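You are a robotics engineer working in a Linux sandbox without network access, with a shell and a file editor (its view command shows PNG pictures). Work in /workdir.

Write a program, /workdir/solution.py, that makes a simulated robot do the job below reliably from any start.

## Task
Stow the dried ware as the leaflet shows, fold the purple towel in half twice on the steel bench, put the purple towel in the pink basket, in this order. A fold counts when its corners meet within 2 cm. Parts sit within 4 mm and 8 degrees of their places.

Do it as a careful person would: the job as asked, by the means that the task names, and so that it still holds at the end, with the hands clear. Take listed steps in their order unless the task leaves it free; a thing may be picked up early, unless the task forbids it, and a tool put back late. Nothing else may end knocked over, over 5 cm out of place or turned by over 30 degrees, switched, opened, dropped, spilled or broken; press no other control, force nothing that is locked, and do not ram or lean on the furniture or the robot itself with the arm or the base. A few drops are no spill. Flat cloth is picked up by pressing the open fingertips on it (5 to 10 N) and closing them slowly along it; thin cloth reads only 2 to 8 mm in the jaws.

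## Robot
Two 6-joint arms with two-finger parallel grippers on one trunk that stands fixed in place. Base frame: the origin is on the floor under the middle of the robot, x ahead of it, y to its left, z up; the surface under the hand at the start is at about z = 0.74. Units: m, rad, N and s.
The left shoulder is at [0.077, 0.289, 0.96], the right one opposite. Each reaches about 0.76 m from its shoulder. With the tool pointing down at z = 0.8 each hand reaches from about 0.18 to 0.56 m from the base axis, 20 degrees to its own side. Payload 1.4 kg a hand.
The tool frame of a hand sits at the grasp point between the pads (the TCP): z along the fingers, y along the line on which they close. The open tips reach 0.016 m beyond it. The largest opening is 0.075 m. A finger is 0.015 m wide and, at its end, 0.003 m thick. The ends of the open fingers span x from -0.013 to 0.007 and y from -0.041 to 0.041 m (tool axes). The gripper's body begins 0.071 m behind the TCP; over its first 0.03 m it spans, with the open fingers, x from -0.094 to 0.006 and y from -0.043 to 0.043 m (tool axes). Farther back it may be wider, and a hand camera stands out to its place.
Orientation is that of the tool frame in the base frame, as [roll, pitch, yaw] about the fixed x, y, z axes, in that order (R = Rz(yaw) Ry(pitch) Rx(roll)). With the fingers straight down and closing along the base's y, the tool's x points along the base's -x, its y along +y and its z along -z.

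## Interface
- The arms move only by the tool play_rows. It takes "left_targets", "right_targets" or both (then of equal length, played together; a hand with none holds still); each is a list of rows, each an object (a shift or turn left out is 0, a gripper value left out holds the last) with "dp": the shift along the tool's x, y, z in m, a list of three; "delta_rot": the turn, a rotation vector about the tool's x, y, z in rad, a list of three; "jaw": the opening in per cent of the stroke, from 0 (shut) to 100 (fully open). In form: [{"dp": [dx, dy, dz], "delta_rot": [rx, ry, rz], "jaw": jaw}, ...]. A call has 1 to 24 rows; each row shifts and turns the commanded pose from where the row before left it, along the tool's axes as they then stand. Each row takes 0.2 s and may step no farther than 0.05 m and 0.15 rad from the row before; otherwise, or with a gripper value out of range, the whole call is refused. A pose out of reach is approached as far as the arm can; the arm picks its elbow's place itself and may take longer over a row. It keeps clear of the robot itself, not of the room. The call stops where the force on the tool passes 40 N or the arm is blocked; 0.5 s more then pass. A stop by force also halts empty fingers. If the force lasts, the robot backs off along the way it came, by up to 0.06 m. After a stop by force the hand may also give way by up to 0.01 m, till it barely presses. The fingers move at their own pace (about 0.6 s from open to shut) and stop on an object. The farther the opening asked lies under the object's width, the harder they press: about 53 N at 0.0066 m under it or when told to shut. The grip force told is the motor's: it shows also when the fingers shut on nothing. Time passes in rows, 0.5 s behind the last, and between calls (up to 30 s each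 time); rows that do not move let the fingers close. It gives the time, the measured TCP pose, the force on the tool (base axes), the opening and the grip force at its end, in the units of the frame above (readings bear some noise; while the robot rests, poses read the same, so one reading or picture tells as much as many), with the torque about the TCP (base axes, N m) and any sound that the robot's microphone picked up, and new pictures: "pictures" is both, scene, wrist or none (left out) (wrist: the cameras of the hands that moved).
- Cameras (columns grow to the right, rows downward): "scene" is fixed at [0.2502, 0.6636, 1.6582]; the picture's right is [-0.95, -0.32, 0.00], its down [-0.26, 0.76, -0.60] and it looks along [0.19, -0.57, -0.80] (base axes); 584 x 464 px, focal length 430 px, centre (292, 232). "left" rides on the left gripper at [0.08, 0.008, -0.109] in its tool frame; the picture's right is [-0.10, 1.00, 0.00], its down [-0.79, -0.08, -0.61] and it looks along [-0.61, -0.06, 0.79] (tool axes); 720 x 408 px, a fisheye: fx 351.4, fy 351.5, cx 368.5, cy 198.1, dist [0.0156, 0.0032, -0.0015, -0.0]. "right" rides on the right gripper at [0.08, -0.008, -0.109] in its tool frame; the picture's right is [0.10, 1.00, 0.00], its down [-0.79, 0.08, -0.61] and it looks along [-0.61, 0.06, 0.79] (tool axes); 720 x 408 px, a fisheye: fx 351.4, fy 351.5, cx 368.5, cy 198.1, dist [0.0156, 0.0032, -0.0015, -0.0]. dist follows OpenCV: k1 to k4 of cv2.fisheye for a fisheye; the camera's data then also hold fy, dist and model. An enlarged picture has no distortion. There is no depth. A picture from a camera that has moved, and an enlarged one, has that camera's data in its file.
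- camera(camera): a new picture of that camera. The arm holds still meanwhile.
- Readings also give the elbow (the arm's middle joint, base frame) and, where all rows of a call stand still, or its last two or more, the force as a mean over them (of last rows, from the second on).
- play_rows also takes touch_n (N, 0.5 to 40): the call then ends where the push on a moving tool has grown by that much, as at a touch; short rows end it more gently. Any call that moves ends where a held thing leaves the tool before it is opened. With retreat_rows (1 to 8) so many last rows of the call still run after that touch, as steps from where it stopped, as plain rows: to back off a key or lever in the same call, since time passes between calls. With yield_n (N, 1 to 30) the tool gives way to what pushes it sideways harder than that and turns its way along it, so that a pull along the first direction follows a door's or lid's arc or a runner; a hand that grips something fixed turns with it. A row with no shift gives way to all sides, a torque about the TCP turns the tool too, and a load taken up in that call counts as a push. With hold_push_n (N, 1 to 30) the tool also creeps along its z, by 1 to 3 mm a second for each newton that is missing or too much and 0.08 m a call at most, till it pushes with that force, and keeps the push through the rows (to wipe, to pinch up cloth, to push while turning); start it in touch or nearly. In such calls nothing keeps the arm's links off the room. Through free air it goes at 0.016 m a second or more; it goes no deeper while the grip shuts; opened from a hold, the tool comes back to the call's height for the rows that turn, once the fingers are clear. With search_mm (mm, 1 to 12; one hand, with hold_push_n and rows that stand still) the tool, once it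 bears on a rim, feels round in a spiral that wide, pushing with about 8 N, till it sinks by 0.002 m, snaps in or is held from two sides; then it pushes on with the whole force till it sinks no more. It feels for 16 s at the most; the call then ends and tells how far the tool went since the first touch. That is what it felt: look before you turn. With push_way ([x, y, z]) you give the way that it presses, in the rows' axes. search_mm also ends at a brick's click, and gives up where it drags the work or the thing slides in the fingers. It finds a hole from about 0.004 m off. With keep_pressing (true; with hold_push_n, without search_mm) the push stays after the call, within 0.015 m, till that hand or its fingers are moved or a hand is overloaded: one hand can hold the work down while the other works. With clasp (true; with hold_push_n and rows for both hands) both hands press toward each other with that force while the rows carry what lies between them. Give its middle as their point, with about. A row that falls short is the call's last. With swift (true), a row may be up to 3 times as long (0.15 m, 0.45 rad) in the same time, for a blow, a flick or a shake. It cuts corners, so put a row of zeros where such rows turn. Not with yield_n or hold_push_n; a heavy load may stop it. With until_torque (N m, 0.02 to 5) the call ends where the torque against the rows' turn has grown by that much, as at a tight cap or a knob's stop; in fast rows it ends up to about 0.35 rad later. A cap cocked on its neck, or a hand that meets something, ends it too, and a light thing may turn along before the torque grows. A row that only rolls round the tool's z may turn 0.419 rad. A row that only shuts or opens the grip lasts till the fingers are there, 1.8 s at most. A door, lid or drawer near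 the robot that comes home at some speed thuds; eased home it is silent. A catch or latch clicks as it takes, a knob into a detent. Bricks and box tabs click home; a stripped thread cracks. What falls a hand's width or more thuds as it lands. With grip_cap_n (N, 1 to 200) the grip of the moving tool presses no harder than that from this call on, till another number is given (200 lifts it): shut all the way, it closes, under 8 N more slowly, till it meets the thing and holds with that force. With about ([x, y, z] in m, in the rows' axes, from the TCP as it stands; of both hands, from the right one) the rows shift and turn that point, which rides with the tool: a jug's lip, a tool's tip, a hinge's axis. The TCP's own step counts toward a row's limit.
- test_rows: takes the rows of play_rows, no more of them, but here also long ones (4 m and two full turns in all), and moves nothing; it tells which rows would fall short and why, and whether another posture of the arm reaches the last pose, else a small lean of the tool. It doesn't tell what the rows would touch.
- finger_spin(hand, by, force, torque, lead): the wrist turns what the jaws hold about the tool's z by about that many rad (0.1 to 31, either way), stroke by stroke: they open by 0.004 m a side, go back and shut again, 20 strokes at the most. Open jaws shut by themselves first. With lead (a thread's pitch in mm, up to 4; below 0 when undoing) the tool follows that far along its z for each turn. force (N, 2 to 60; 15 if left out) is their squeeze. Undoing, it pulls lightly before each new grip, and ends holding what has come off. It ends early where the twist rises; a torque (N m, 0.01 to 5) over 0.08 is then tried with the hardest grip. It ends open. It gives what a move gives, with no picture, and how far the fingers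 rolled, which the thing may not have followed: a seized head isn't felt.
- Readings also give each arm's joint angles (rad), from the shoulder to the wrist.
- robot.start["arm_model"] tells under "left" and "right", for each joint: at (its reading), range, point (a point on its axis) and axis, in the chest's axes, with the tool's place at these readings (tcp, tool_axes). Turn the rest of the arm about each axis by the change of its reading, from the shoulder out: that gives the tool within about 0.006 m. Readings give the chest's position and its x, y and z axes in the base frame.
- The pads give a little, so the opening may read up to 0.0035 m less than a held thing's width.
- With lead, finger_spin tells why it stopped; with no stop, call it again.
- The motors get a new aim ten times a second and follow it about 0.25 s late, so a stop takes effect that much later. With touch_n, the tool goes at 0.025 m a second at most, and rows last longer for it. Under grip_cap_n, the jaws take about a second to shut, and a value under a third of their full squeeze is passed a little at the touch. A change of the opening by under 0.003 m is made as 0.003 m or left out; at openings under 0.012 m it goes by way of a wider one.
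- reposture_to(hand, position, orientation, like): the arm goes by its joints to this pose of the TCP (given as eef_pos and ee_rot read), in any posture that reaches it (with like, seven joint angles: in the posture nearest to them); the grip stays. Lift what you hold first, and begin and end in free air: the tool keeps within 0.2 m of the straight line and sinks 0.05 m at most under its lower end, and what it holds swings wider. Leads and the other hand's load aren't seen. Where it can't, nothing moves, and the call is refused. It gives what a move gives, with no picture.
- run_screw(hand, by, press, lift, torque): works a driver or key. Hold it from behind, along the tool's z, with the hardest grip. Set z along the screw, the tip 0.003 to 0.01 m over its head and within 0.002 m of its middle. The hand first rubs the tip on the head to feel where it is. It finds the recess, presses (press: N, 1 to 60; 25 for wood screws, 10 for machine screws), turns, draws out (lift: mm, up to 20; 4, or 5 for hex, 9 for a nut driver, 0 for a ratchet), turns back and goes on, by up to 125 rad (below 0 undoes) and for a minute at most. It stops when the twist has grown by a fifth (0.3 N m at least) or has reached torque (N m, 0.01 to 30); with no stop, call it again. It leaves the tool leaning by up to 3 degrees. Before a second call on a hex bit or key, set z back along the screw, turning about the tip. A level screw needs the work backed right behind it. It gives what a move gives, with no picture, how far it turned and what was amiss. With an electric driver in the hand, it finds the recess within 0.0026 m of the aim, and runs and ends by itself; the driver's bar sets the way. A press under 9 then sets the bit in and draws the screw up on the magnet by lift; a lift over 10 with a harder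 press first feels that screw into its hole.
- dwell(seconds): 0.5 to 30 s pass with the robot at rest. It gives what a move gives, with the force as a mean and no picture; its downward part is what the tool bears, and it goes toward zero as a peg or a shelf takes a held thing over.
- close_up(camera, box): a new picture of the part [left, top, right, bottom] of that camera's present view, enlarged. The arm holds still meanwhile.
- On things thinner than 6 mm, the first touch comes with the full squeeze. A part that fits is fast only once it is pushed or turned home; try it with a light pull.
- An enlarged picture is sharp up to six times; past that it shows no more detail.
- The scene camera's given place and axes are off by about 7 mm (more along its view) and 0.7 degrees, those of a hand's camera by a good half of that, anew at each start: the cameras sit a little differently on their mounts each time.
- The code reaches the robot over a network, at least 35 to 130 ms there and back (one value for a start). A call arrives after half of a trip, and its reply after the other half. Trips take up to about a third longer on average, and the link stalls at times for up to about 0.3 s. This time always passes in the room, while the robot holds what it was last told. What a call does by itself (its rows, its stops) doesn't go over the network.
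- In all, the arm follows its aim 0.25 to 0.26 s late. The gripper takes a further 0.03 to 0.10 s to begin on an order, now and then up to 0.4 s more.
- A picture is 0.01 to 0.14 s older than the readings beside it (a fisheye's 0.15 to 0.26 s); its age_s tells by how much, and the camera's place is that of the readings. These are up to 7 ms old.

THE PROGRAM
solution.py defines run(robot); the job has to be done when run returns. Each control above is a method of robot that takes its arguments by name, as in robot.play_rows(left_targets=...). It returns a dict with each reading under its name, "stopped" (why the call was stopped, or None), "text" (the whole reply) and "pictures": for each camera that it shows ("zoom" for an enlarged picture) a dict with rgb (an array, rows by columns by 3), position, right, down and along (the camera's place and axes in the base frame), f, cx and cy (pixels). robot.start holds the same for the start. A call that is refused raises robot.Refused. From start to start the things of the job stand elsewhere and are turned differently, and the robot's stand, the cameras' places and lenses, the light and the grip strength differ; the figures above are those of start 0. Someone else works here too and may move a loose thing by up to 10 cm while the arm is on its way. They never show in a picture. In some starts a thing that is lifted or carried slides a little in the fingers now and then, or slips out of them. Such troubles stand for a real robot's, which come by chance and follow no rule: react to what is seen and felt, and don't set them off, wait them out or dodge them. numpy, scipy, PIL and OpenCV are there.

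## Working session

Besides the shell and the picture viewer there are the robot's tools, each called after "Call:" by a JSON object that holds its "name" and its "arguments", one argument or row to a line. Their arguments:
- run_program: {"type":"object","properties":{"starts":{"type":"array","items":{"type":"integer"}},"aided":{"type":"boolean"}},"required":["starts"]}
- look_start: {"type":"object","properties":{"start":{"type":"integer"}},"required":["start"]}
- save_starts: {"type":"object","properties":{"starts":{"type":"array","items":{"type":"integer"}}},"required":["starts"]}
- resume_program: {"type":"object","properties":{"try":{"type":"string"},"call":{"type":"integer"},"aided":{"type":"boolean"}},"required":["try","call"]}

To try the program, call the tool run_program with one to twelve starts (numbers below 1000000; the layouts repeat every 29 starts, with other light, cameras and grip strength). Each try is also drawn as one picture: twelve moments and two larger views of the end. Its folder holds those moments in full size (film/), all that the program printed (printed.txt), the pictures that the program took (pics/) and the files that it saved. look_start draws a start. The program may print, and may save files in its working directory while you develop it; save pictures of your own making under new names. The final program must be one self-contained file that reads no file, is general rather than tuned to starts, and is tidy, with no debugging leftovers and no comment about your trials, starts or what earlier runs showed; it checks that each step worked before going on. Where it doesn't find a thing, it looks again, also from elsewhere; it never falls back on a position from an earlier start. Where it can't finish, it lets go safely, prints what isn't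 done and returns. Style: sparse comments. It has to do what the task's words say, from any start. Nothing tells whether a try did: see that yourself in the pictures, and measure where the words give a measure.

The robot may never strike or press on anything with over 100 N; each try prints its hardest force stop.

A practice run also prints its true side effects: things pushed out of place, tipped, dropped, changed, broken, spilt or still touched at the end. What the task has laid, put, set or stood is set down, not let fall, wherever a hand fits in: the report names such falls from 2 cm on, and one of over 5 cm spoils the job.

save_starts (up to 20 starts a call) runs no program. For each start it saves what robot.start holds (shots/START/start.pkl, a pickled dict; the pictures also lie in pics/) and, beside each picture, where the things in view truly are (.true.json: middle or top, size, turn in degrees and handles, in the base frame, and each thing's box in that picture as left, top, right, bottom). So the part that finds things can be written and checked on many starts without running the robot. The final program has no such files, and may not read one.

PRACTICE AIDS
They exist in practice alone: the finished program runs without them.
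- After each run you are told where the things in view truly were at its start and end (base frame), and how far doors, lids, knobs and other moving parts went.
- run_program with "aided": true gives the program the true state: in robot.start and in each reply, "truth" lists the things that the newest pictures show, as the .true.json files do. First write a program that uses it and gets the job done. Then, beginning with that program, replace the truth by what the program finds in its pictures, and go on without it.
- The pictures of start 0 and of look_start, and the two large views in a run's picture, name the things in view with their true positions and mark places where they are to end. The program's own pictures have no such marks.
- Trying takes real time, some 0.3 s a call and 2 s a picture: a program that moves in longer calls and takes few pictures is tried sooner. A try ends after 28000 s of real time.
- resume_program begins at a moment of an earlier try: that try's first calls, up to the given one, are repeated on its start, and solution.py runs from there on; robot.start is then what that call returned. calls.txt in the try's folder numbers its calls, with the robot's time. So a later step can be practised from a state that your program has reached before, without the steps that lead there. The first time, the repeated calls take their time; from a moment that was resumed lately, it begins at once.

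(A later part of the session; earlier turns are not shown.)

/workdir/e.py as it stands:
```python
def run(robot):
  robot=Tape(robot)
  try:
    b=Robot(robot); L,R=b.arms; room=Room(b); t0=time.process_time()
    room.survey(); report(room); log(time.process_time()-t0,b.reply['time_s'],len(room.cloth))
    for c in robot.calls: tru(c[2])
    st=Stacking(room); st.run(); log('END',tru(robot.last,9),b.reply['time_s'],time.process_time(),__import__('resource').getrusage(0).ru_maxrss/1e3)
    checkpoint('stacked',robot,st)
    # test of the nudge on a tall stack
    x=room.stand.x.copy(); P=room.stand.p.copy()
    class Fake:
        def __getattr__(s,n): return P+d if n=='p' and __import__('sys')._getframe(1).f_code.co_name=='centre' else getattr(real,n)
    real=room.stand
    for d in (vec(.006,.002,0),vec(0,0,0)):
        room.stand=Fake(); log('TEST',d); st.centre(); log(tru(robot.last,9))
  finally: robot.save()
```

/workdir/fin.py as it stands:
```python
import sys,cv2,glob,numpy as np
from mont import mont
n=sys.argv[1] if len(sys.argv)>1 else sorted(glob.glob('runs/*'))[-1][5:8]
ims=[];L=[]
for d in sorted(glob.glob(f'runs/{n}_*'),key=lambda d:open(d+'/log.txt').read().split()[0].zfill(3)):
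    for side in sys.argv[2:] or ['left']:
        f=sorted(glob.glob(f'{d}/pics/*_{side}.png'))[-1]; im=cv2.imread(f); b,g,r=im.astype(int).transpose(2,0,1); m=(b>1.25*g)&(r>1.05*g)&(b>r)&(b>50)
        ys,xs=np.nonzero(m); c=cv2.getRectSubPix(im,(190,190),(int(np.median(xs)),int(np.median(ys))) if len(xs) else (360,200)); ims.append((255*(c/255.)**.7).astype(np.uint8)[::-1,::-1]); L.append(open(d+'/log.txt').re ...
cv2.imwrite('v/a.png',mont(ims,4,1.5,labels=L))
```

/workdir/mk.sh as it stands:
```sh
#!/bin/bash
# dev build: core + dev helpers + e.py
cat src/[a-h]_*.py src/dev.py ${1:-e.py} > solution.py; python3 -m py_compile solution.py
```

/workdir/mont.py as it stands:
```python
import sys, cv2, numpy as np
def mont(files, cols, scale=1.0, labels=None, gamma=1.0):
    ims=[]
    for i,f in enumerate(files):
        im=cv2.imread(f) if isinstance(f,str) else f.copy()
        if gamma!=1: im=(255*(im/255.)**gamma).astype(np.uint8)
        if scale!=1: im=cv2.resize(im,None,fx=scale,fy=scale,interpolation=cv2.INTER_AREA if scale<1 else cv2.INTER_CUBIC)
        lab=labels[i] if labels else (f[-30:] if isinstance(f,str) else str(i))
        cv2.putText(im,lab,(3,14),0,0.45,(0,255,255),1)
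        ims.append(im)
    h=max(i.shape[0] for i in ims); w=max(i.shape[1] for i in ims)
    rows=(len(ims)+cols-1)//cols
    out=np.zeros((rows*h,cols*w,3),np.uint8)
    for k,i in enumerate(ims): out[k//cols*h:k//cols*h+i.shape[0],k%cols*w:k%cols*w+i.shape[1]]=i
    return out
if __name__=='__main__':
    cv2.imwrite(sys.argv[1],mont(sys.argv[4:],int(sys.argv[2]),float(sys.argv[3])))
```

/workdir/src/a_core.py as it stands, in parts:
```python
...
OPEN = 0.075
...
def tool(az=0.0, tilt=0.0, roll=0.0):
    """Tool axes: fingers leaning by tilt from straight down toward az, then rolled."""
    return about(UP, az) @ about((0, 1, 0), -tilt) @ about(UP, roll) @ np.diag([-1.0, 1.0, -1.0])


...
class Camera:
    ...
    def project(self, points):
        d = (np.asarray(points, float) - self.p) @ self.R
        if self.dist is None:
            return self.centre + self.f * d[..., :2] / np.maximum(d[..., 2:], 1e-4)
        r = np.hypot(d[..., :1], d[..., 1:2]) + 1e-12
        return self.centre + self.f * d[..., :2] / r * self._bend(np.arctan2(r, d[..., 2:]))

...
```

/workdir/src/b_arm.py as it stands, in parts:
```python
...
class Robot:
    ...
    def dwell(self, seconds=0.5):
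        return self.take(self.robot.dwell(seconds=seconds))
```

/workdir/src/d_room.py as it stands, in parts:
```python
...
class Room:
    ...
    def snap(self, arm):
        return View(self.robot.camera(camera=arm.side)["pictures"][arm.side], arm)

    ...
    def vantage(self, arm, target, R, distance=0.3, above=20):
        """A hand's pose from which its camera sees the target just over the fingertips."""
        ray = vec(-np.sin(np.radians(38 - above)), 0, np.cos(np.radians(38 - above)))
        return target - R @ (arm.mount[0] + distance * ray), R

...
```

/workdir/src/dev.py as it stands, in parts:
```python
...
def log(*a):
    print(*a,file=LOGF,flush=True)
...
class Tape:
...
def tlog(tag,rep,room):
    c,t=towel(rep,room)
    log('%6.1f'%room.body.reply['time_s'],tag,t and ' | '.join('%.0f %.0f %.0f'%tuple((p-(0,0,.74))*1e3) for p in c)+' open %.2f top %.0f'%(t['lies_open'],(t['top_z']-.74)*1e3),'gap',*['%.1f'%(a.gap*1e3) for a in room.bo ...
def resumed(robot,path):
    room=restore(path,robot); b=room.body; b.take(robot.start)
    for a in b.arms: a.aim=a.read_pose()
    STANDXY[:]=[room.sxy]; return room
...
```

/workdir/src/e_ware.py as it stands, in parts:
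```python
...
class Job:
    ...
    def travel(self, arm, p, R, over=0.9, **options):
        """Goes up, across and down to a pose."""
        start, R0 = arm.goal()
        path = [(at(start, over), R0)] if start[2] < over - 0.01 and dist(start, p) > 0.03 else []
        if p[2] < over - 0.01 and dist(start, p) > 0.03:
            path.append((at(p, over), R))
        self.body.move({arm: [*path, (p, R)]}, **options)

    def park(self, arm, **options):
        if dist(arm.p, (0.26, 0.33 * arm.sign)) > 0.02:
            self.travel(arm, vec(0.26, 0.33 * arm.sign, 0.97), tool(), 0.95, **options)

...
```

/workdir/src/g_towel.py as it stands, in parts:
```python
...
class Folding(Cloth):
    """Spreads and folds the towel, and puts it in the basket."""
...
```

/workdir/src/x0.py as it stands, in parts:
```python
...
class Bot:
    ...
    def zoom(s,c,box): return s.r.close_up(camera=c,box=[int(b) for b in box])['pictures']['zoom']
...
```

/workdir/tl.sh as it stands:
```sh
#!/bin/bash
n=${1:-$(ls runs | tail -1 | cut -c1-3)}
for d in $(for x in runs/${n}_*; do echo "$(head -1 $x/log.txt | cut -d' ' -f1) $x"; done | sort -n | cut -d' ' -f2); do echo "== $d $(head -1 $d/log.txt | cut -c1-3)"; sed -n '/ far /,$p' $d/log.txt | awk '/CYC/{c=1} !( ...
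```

```bash
cd /workdir && ./tl.sh; python3 fin.py
```

```text
== runs/047_start6 0 {
AD(-1 -1 8) BC(2 0 12)
grip B(16 1) C(19 -10) gap 7.0
target A(1 4) D(1 3) gap 5.2
pleat 47
tips A(19 56) B(12 -4) C(19 1) D(19 55) gap 5.2
pinned A(19 58) B(12 -4) C(20 2) D(19 57) gap 5.2
pin [ 1. -3.  0.] [-2.2  2.4  9.6]
left it A(2 3) B(-0 -31) C(4 -6) D(3 2) gap 40.3
AB(-1 34 18) AC(3 9 7) AD(1 1 3) BC(4 -25 -11)
pinch 11.7 B(-4 31 9) C(2 9 5) D(1 1 3) top 42 MAX 32
after 11.2 B(3 32 14) C(6 6 8) D(6 1 4) top 52 MAX 35
== runs/047_start1 1 {
AD(4 -2 8) BC(-1 3 12)
grip B(20 -2) C(23 -3) gap 7.3
target A(-6 2) D(-1 1) gap 4.6
pleat 39
tips A(13 45) B(14 -7) C(18 2) D(18 44) gap 4.6
pinned A(12 48) B(13 -8) C(18 2) D(18 47) gap 4.6
pin [ 3. -3.  1.] [-4.   3.8  6.2]
left it A(-5 3) B(4 -23) C(3 -1) D(1 1) gap 39.6
AB(9 26 17) AC(8 4 11) AD(6 2 5) BC(-1 -22 -6)
pinch 8.9 B(10 26 10) C(8 5 9) D(6 3 4) top 45 MAX 29
pinch 8.9 B(11 31 11) C(8 6 8) D(5 4 3) top 42 MAX 34
pinch 10.9 B(10 26 13) C(4 5 7) D(2 4 3) top 42 MAX 30
after 8.6 B(-0 30 11) C(-10 5 7) D(-11 6 3) top 28 MAX 32
== runs/047_start15 2 {
AD(1 -1 9) BC(0 1 12)
grip B(11 -13) C(22 -6) gap 4.4
target A(-1 3) D(1 -0) gap 4.3
pleat 43
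tips A(20 46) B(8 -13) C(19 2) D(22 44) gap 4.1
pinned A(20 51) B(9 -13) C(19 3) D(22 48) gap 4.1
pin [ 3. -3.  1.] [-0.2  0.6 11. ]
left it A(1 0) B(3 -25) C(2 -2) D(4 -2) gap 39.8
AB(4 25 20) AC(2 2 9) AD(3 2 3) BC(-2 -23 -11)
pinch 10.4 B(-2 25 17) C(1 3 7) D(2 4 4) top 44 MAX 30
pinch 11.1 B(-1 27 14) C(-0 3 6) D(1 4 3) top 44 MAX 30
after 10.2 B(61 15 12) C(49 -10 4) D(52 -7 0) top 32 MAX 64
== runs/047_start9 3 {
AD(0 -4 8) BC(7 -4 12)
grip B(16 -13) C(21 -3) gap 4.8
target A(-2 -1) D(-1 2) gap 4.4
pleat 38
tips A(26 32) B(11 -14) C(18 6) D(29 35) gap 4.4
pinned A(27 36) B(12 -15) C(18 7) D(29 40) gap 4.4
pin [ 4. -4.  2.] [-0.5  1.6  7.8]
left it A(10 -7) B(1 6) C(7 11) D(12 -3) gap 40.0
AB(-9 -13 17) AC(-2 -18 8) AD(3 -4 3) BC(7 -5 -9)
pinch 10.8 B(-7 -14 8) C(-3 -19 6) D(2 -3 3) top 45 MAX 20
after 10.0 B(-8 -19 7) C(-7 -24 3) D(4 -4 4) top 40 MAX 25
== runs/047_start14 4 {
AD(3 2 9) BC(-1 1 12)
grip B(17 -5) C(20 -1) gap 7.7
target A(0 2) D(2 1) gap 4.9
pleat 40
tips A(18 49) B(13 -9) C(20 4) D(20 49) gap 4.6
pinned A(17 53) B(14 -8) C(21 4) D(20 53) gap 4.6
pin [ 1. -3.  0.] [-2.8  3.1  9.1]
left it A(-1 7) B(9 -9) C(8 3) D(2 6) gap 39.9
AB(11 16 13) AC(9 4 12) AD(4 1 5) BC(-2 -12 -1)
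pinch 10.9 B(10 14 11) C(9 3 7) D(4 1 4) top 47 MAX 20
after 10.1 B(35 13 6) C(31 1 5) D(31 3 0) top 48 MAX 38
== runs/047_start0 5 {
AD(4 0 9) BC(-1 1 12)
AGAIN only one layer is in the fingers
AD(6 5 10) BC(-6 9 8)
grip B(23 -6) C(20 -2) gap 4.7
target A(-4 12) D(1 5) gap 4.3
pleat 43
tips A(16 55) B(19 -8) C(16 3) D(22 46) gap 4.3
pinned A(17 57) B(20 -8) C(17 3) D(23 50) gap 4.3
pin [ 0. -3.  2.] [-1.   1.9  7.1]
left it A(-3 9) B(8 -26) C(2 -4) D(4 1) gap 39.8
AB(12 35 12) AC(5 13 10) AD(7 8 5) BC(-7 -22 -2)
pinch 9.0 B(9 35 12) C(5 11 10) D(5 7 5) top 41 MAX 38
pinch 10.5 B(13 38 10) C(5 12 7) D(5 9 4) top 44 MAX 41
after 10.1 B(5 27 8) C(-3 5 7) D(1 4 3) top 44 MAX 29
== runs/047_start4 6 {
AD(0 -1 3) BC(4 -5 11)
grip B(11 -11) C(20 -11) gap 4.9
target A(6 4) D(6 4) gap 4.3
pleat 44
tips A(26 53) B(7 -6) C(16 -3) D(26 53) gap 4.1
pinned A(27 55) B(7 -6) C(15 -4) D(27 55) gap 4.1
pin [ 2. -3.  1.] [-2.6  2.2  5.5]
left it A(9 4) B(-6 -17) C(-5 -9) D(9 4) gap 39.7
AB(-14 21 13) AC(-13 14 11) AD(0 0 3) BC(1 -7 -2)
pinch 10.0 B(-13 15 10) C(-14 9 8) D(0 -1 3) top 43 MAX 22
pinch 10.0 B(-10 17 9) C(-13 9 8) D(1 -2 3) top 41 MAX 22
pinch 10.3 B(-10 18 10) C(-13 9 8) D(1 -2 3) top 41 MAX 23
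after 10.0 B(35 11 9) C(34 5 6) D(52 -5 0) top 37 MAX 52
== runs/047_start2 7 {
AD(10 6 9) BC(0 5 14)
grip B(16 -0) C(16 -9) gap 5.0
target A(-10 9) D(0 4) gap 4.7
pleat 45
tips A(16 54) B(12 -5) C(15 -9) D(27 49) gap 4.0
pinned A(16 56) B(12 -5) C(14 -9) D(26 50) gap 4.0
pin [ 0. -1.  1.] [-2.1  2.3  6.3]
left it A(-3 4) B(-7 -19) C(-2 -1) D(8 -1) gap 39.7
AB(-4 22 11) AC(0 3 6) AD(11 6 6) BC(4 -19 -5)
pinch 9.3 B(-7 25 9) C(-4 4 7) D(5 4 5) top 40 MAX 27
pinch 9.3 B(-3 25 9) C(-3 3 7) D(5 3 5) top 42 MAX 27
pinch 9.3 B(-6 25 8) C(-5 1 6) D(5 2 5) top 41 MAX 27
after 8.7 B(-16 21 7) C(-20 -2 4) D(-4 1 6) top 32 MAX 27
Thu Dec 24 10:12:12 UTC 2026
```

```bash
cd /workdir && ls runs/047_start6/pics | tail -20; python3 mont.py v/a.png 3 .8 $(ls runs/047_start6/pics/*left.png | tail -8 | head -6)
```

```text
053_right.json
053_right.png
057_right.json
057_right.png
066_right.json
066_right.png
072_left.json
072_left.png
079_left.json
079_left.png
084_left.json
084_left.png
085_right.json
085_right.png
089_left.json
089_left.png
109_left.json
109_left.png
110_right.json
110_right.png
```

View /workdir/v/a.png

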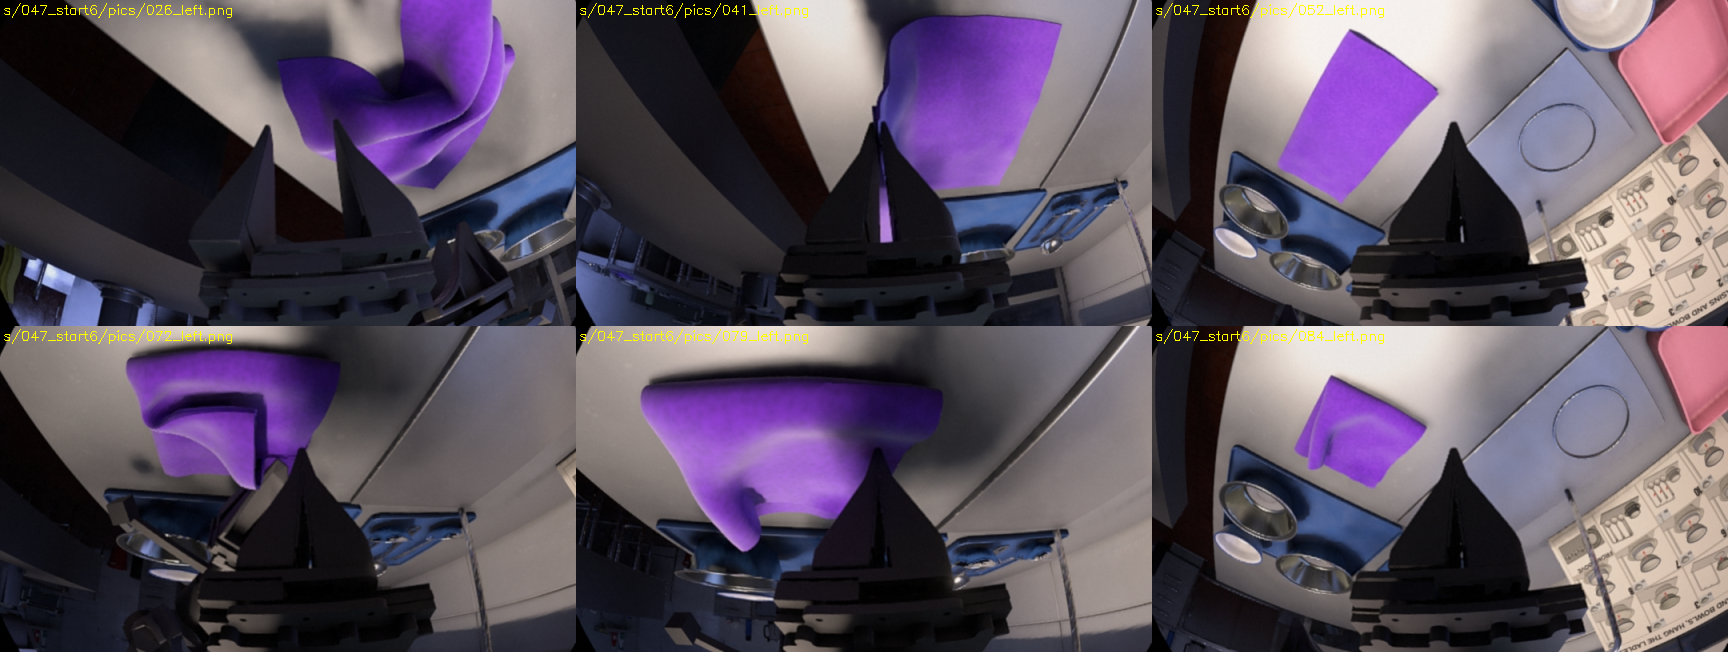

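```bash
cd /workdir && python3 - <<'E'
import cv2,glob,numpy as np
from mont import mont
ims=[];L=[]
for s in (6,1,15,14):
    fs=sorted(glob.glob(f'runs/047_start{s}/pics/*_left.png'))
    ids=[int(f.split('/')[-1][:3]) for f in fs]
    import re
    calls=open(f'runs/047_start{s}/calls.txt').read().splitlines()
    # pictures: pin look, after release, overlook
    k=[i for i in range(len(fs)-1) if ids[i]>60 and ids[i+1]-ids[i]==7][0]
    for f in fs[k:k+3]:
        im=cv2.imread(f); b,g,r=im.astype(int).transpose(2,0,1); m=(b>1.25*g)&(r>1.05*g)&(b>r)&(b>50)
        ys,xs=np.nonzero(m); w=max(xs.max()-xs.min(),ys.max()-ys.min())+20; w=min(w,420)
        c=cv2.getRectSubPix(im,(int(w),int(w*.8)),(int(np.median(xs)),int(np.median(ys)))); c=cv2.resize(c,(500,400),interpolation=cv2.INTER_CUBIC)
        ims.append((255*(c/255.)**.7).astype(np.uint8)[::-1,::-1]); L.append(f[9:])
cv2.imwrite('v/a.png',mont(ims,3,.85,labels=L))
E
```

```text
Traceback (most recent call last):
  File "<stdin>", line 10, in <module>
IndexError: list index out of range
```

View /workdir/v/a.png

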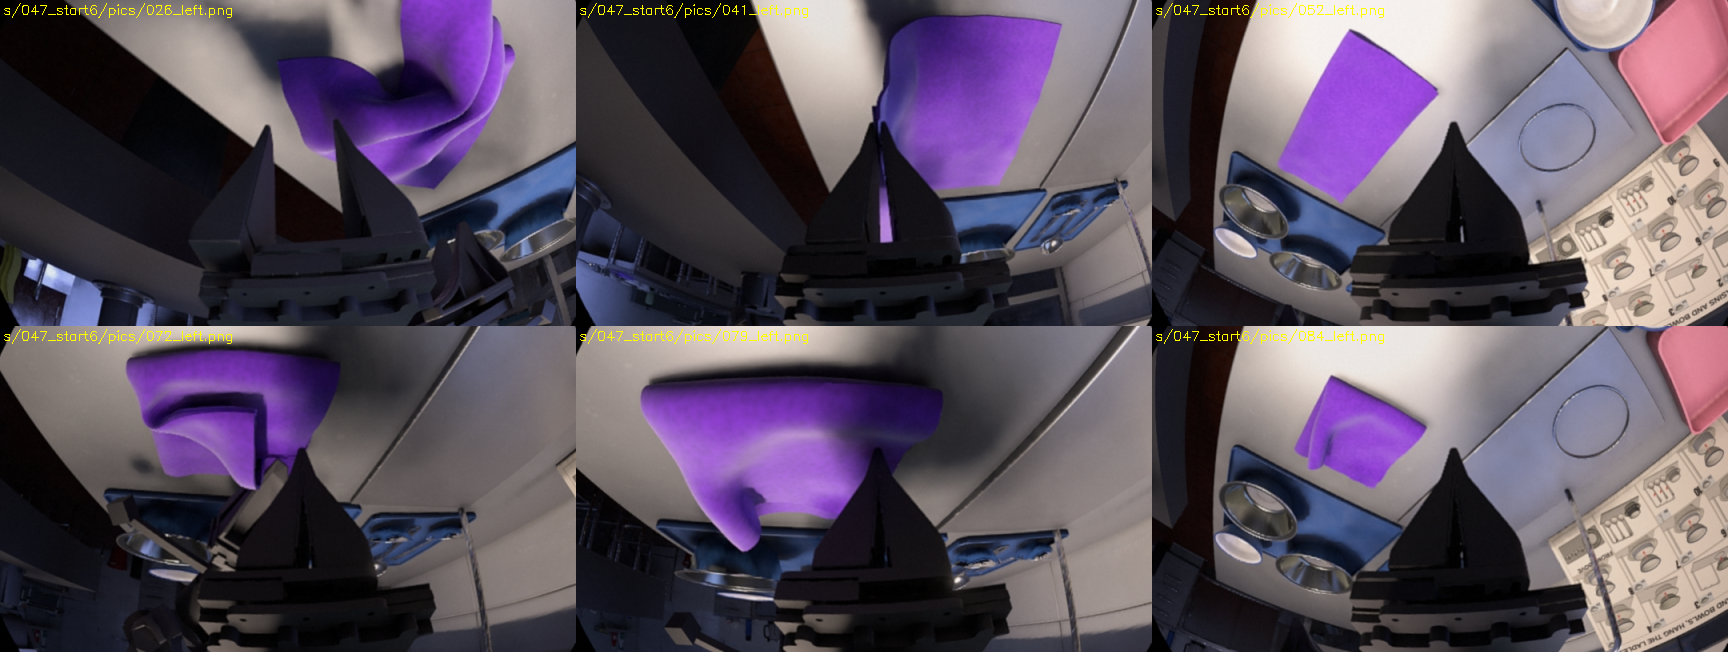

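```bash
cd /workdir && cat > crop.py <<'E'
import cv2,glob,numpy as np,sys
from mont import mont
def crop(f,size=(500,400),most=420):
    im=cv2.imread(f); b,g,r=im.astype(int).transpose(2,0,1); m=(b>1.25*g)&(r>1.05*g)&(b>r)&(b>50)
    m=cv2.morphologyEx(m.astype(np.uint8),cv2.MORPH_OPEN,np.ones((5,5)))
    n,lab,st,ce=cv2.connectedComponentsWithStats(m)
    if n<2: return cv2.resize(im,size)
    k=1+st[1:,4].argmax(); x,y,w,h=st[k,:4]; s=min(max(w,h*1.25)+30,most*im.shape[0]/408)
    c=cv2.getRectSubPix(im,(int(s),int(s*.8)),(float(x+w/2),float(y+h/2))); c=cv2.resize(c,size,interpolation=cv2.INTER_CUBIC)
    return (255*(c/255.)**.7).astype(np.uint8)[::-1,::-1].copy()
if __name__=='__main__':
    fs=sys.argv[3:]; cv2.imwrite('v/a.png',mont([crop(f) for f in fs],int(sys.argv[1]),float(sys.argv[2]),labels=[f[9:].replace('pics/','') for f in fs]))
E
python3 crop.py 3 .85 $(for s in 6 1 15 14; do ls runs/047_start$s/pics/*left.png | tail -5 | head -3; done)
```

```text
(no output)
```

View /workdir/v/a.png

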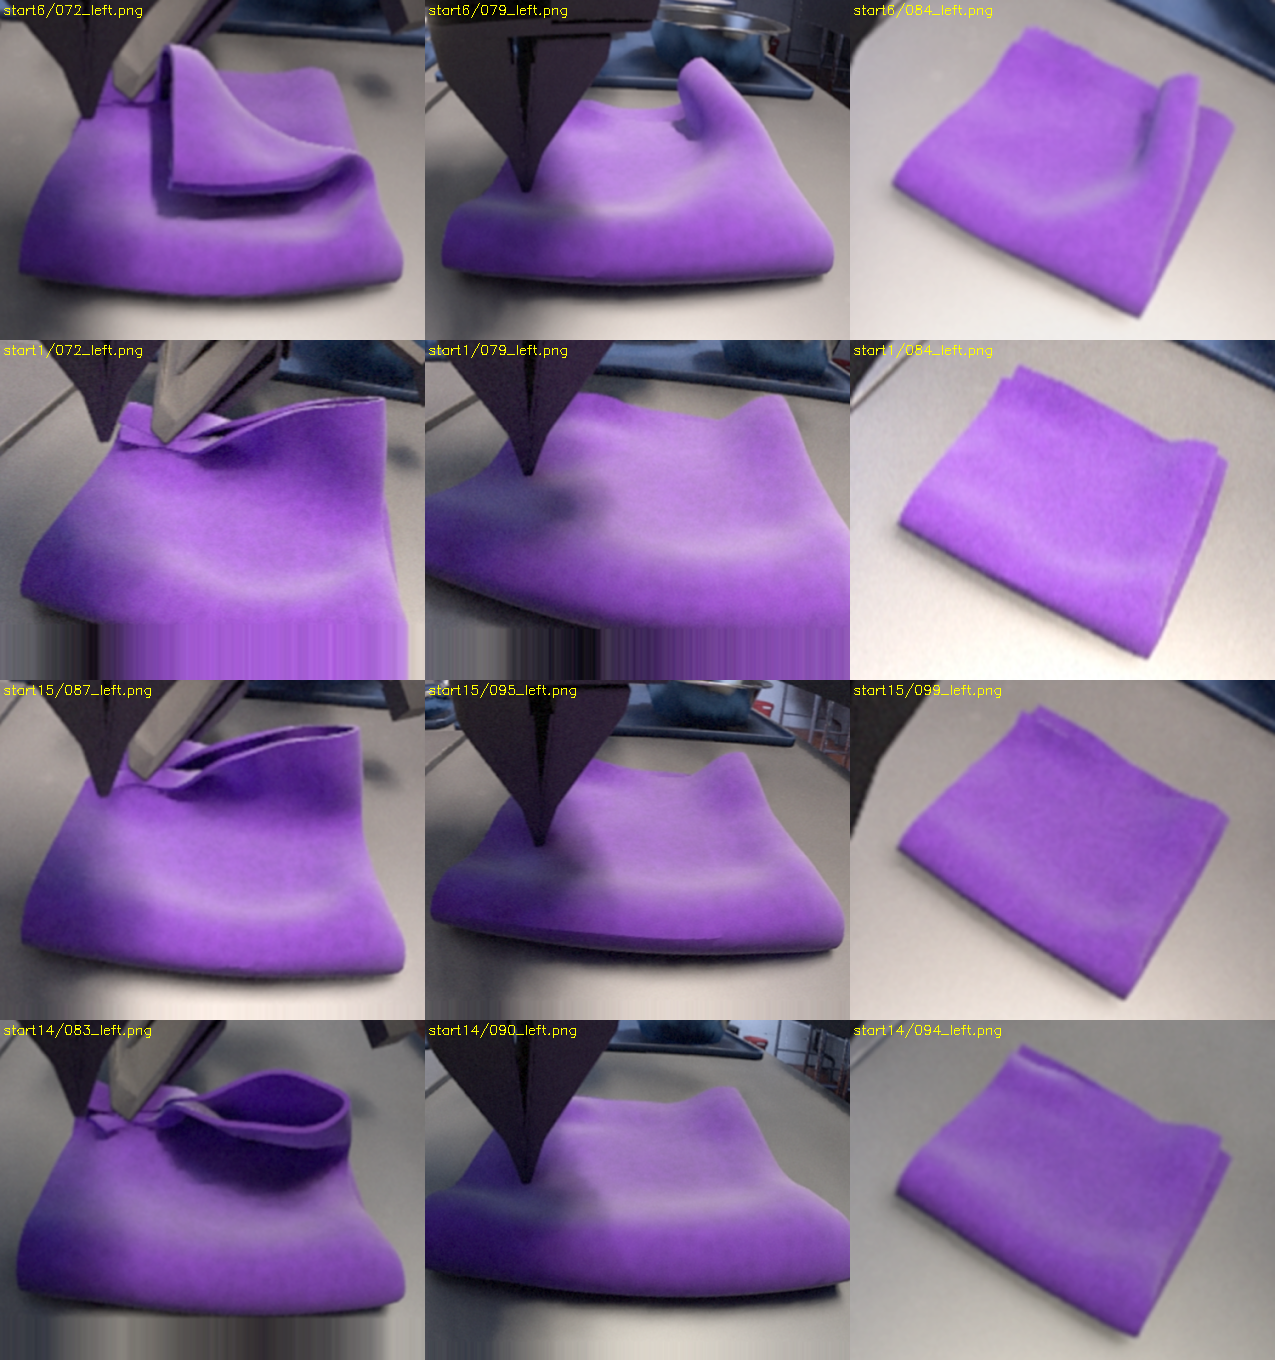

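```bash
cd /workdir && sed -n '72,92p' runs/047_start15/calls.txt | cut -c1-150; grep -n "see\|box\|stow" runs/047_start15/log.txt | cut -c1-150; grep -n "see\|box\|stow" runs/047_start1/log.txt | cut -c1-150; sed -n '62,76p' runs/047_start1/calls.txt | cut -c1-100
```

```text
72 131.2 s play_rows
73 133.3 s play_rows
74 135.7 s play_rows
75 135.8 s camera
76 137.4 s play_rows
77 138.6 s play_rows
78 142.4 s play_rows
79 142.5 s camera
80 143.0 s camera
81 145.5 s play_rows
82 148.7 s play_rows
83 148.8 s camera
84 150.8 s play_rows
85 151.7 s play_rows
86 153.1 s play_rows
87 154.5 s play_rows
88 159.8 s play_rows
89 161.0 s play_rows
90 164.2 s play_rows
91 165.3 s play_rows
92 166.3 s play_rows
3:  29.0 see 365 -125 1 | 337 -29 1 | 228 7 2 | 270 -241 5 open 0.45 top 54 gap 0.0 0.0
5:   box [ 0.2944 -0.1164  0.74  ] 94 0.24353764951229095 0.19755490124225616 fill 0.656
10:  50.6 see 405 -115 1 | 383 -18 1 | 273 40 2 | 293 -217 5 open 0.46 top 49 gap 0.0 0.0
12:   box [ 0.331  -0.0963  0.74  ] 84 0.2472926527261734 0.19502130150794983 fill 0.685
21:  96.8 see 405 -232 2 | 414 41 1 | 414 42 13 | 406 -233 11 open 0.50 top 15 gap 0.0 0.0
23:   box [ 0.347  -0.0956  0.74  ] 88 0.27531349658966064 0.1400197297334671 fill 0.964
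36: 142.4 see 416 -211 2 | 420 -186 22 | 418 -209 11 | 419 -209 5 open 0.27 top 29 gap 0.0 0.0
38:   box [ 0.3563 -0.1421  0.74  ] 178 0.14312362670898438 0.14125129580497742 fill 0.957
39:   stow [ 0.3563 -0.1421  0.748 ] -92.49126434343924 36 0 0
46: 201.5 see 443 -55 1 | 439 8 13 | 461 -8 5 | 459 -5 1 open 0.25 top 32 gap 0.0 0.0
48:   box [ 0.3848 -0.0603  0.74  ] 174 0.14408643543720245 0.13320045173168182 fill 0.857
3:  30.5 see 402 -125 1 | 374 -29 1 | 265 7 2 | 307 -241 5 open 0.45 top 54 gap 0.0 0.0
5:   box [ 0.331  -0.1172  0.74  ] 94 0.24320808053016663 0.19760733842849731 fill 0.653
14:  72.8 see 455 -229 2 | 454 42 1 | 453 45 13 | 459 -231 10 open 0.52 top 15 gap 0.0 0.0
16:   box [ 0.3895 -0.0946  0.74  ] 91 0.274517297744751 0.1380196362733841 fill 0.975
29: 125.8 see 464 -211 1 | 473 -185 18 | 472 -207 12 | 470 -209 6 open 0.27 top 28 gap 0.0 0.0
31:   box [ 0.4035 -0.1445  0.74  ] 1 0.1462465077638626 0.13841943442821503 fill 0.958
32:   stow [ 0.4035 -0.1445  0.748 ] -88.59842479229113 36 0 0
41: 212.6 see 457 16 2 | 427 21 13 | 450 7 9 | 449 6 5 open 0.25 top 28 gap 0.0 0.0
43:   box [ 0.3828 -0.0431  0.74  ] 179 0.14293503761291504 0.13192160427570343 fill 0.922
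62 119.1 s camera
63 120.7 s play_rows
64 121.9 s play_rows
65 125.8 s play_rows
66 125.9 s camera
67 126.5 s camera
68 129.5 s play_rows
69 132.5 s play_rows
70 132.6 s camera
71 134.5 s play_rows
72 135.7 s play_rows
73 137.1 s play_rows
74 138.5 s play_rows
75 148.9 s play_rows
76 150.2 s play_rows
```

```bash
cd /workdir && cat >> src/dev.py <<'E'
def peek(job,arm,P,az,tilt,distance=.16,w=150):
    "a close side view of a place"
    p,R=job.room.vantage(arm,P,tool(az,tilt),distance,28)
    job.travel(arm,p,R,.86,jaw=OPEN,rest=3); v=job.room.snap(arm); u=v.project(P); h=w
    x,y=np.clip(u[0],w/2,720-w/2),np.clip(u[1],h/2,408-h/2)
    return job.room.robot.close_up(camera=arm.side,box=[int(x-w/2),int(y-h/2),int(x+w/2),int(y+h/2)])
E
cat > e6.py <<'E'
def run(robot):
  robot=Tape(robot)
  try:
    room=resumed(robot,'/workdir/runs/047_start15/room.ck'); b=room.body; job=Folding(room); b.dwell()
    c=tlog('now',b.reply,room); P=c[1]
    job.park(b.left)
    peek(job,b.right,P,60,15); peek(job,b.right,P,10,15); peek(job,b.right,P,90,25,.18)
    job.park(b.right); peek(job,b.left,P,-90,20); peek(job,b.left,P,-120,15)
  except (Again,GiveUp) as e: log('END',e,b.reply['text'][b.reply['text'].find('hand out')-6:][:200])
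E
./mk.sh e6.py
```

```text
(no output)
```

Call:
{"name": "resume_program", "arguments": {
  "try": "047_start15",
  "call": 80,
  "aided": true
}}

```text
start 15: the program ran to its end; ended at 171 s after 19 calls; force stops 0; side effects: none; picture: runs/048_start15/film.png
truly, at the start (base frame, m): ware stand middle [0.595, -0.081, 0.881], turned -90.0 degrees; large nesting basin middle [0.422, -0.532, 0.773], turned -90.0 degrees; small nesting basin middle [0.265, -0.395, 0.77], turned -90.0 degrees; blue-rimmed rice bowl middle [0.35, 0.31, 0.771], turned -90.0 degrees; blue-rimmed rice bowl middle [0.239, 0.411, 0.771], turned -90.0 degrees; blue-rimmed rice bowl middle [0.239, 0.209, 0.771], turned -90.0 degrees; blue-rimmed rice bowl middle [0.461, 0.411, 0.771], turned -90.0 degrees; blue-rimmed rice bowl middle [0.461, 0.209, 0.771], turned -90.0 degrees; blue-rimmed rice bowl middle [0.24, -0.568, 0.771], turned -90.0 degrees; short ladle middle [0.579, -0.47, 0.753], turned -90.0 degrees; short ladle middle [0.635, -0.51, 0.753], turned 90.0 degrees; short ladle middle [0.691, -0.47, 0.753], turned -90.0 degrees; purple towel middle [0.312, -0.088, 0.755], its own corners [[0.365, -0.128, 0.741], [0.337, -0.032, 0.741], [0.228, 0.004, 0.742], [0.27, -0.244, 0.745]], 45% lying open; steel bench top [0.57, -0.28, 0.74], turned -90.0 degrees; ware basket top [0.625, 0.272, 0.744], turned -89.0 degrees; blue draining tray middle [0.35, -0.47, 0.745], turned -90.0 degrees
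truly, at the end (base frame, m): ware stand middle [0.595, -0.081, 0.881], turned -90.0 degrees; large nesting basin middle [0.422, -0.532, 0.773], turned -90.0 degrees; small nesting basin middle [0.265, -0.395, 0.77], turned -90.0 degrees; blue-rimmed rice bowl middle [0.35, 0.31, 0.771], turned -90.0 degrees; blue-rimmed rice bowl middle [0.239, 0.411, 0.771], turned -90.0 degrees; blue-rimmed rice bowl middle [0.239, 0.209, 0.771], turned -90.0 degrees; blue-rimmed rice bowl middle [0.461, 0.411, 0.771], turned -90.0 degrees; blue-rimmed rice bowl middle [0.461, 0.209, 0.771], turned -90.0 degrees; blue-rimmed rice bowl middle [0.24, -0.568, 0.771], turned -90.0 degrees; short ladle middle [0.579, -0.47, 0.753], turned -90.0 degrees; short ladle middle [0.635, -0.51, 0.753], turned 90.0 degrees; short ladle middle [0.691, -0.47, 0.753], turned -90.0 degrees; purple towel middle [0.356, -0.141, 0.747], its own corners [[0.416, -0.214, 0.742], [0.42, -0.189, 0.762], [0.418, -0.212, 0.751], [0.419, -0.212, 0.745]], 27% lying open; steel bench top [0.57, -0.28, 0.74], turned -90.0 degrees; ware basket top [0.625, 0.272, 0.744], turned -89.0 degrees; blue draining tray middle [0.35, -0.47, 0.745], turned -90.0 degrees
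```

```bash
cd /workdir && d=$(ls -d runs/* | tail -1); cat $d/log.txt; python3 - <<E
import cv2,glob,numpy as np
from mont import mont
ims=[(255*(cv2.imread(f)/255.)**.7).astype(np.uint8)[::-1,::-1].copy() for f in sorted(glob.glob('$d/pics/*zoom.png'))]
cv2.imwrite('v/a.png',mont(ims,3,.7))
E
```

```text
 144.1 now 416 -212 2 | 420 -187 22 | 418 -210 11 | 419 -210 5 open 0.27 top 29 gap 0.0 0.0
```

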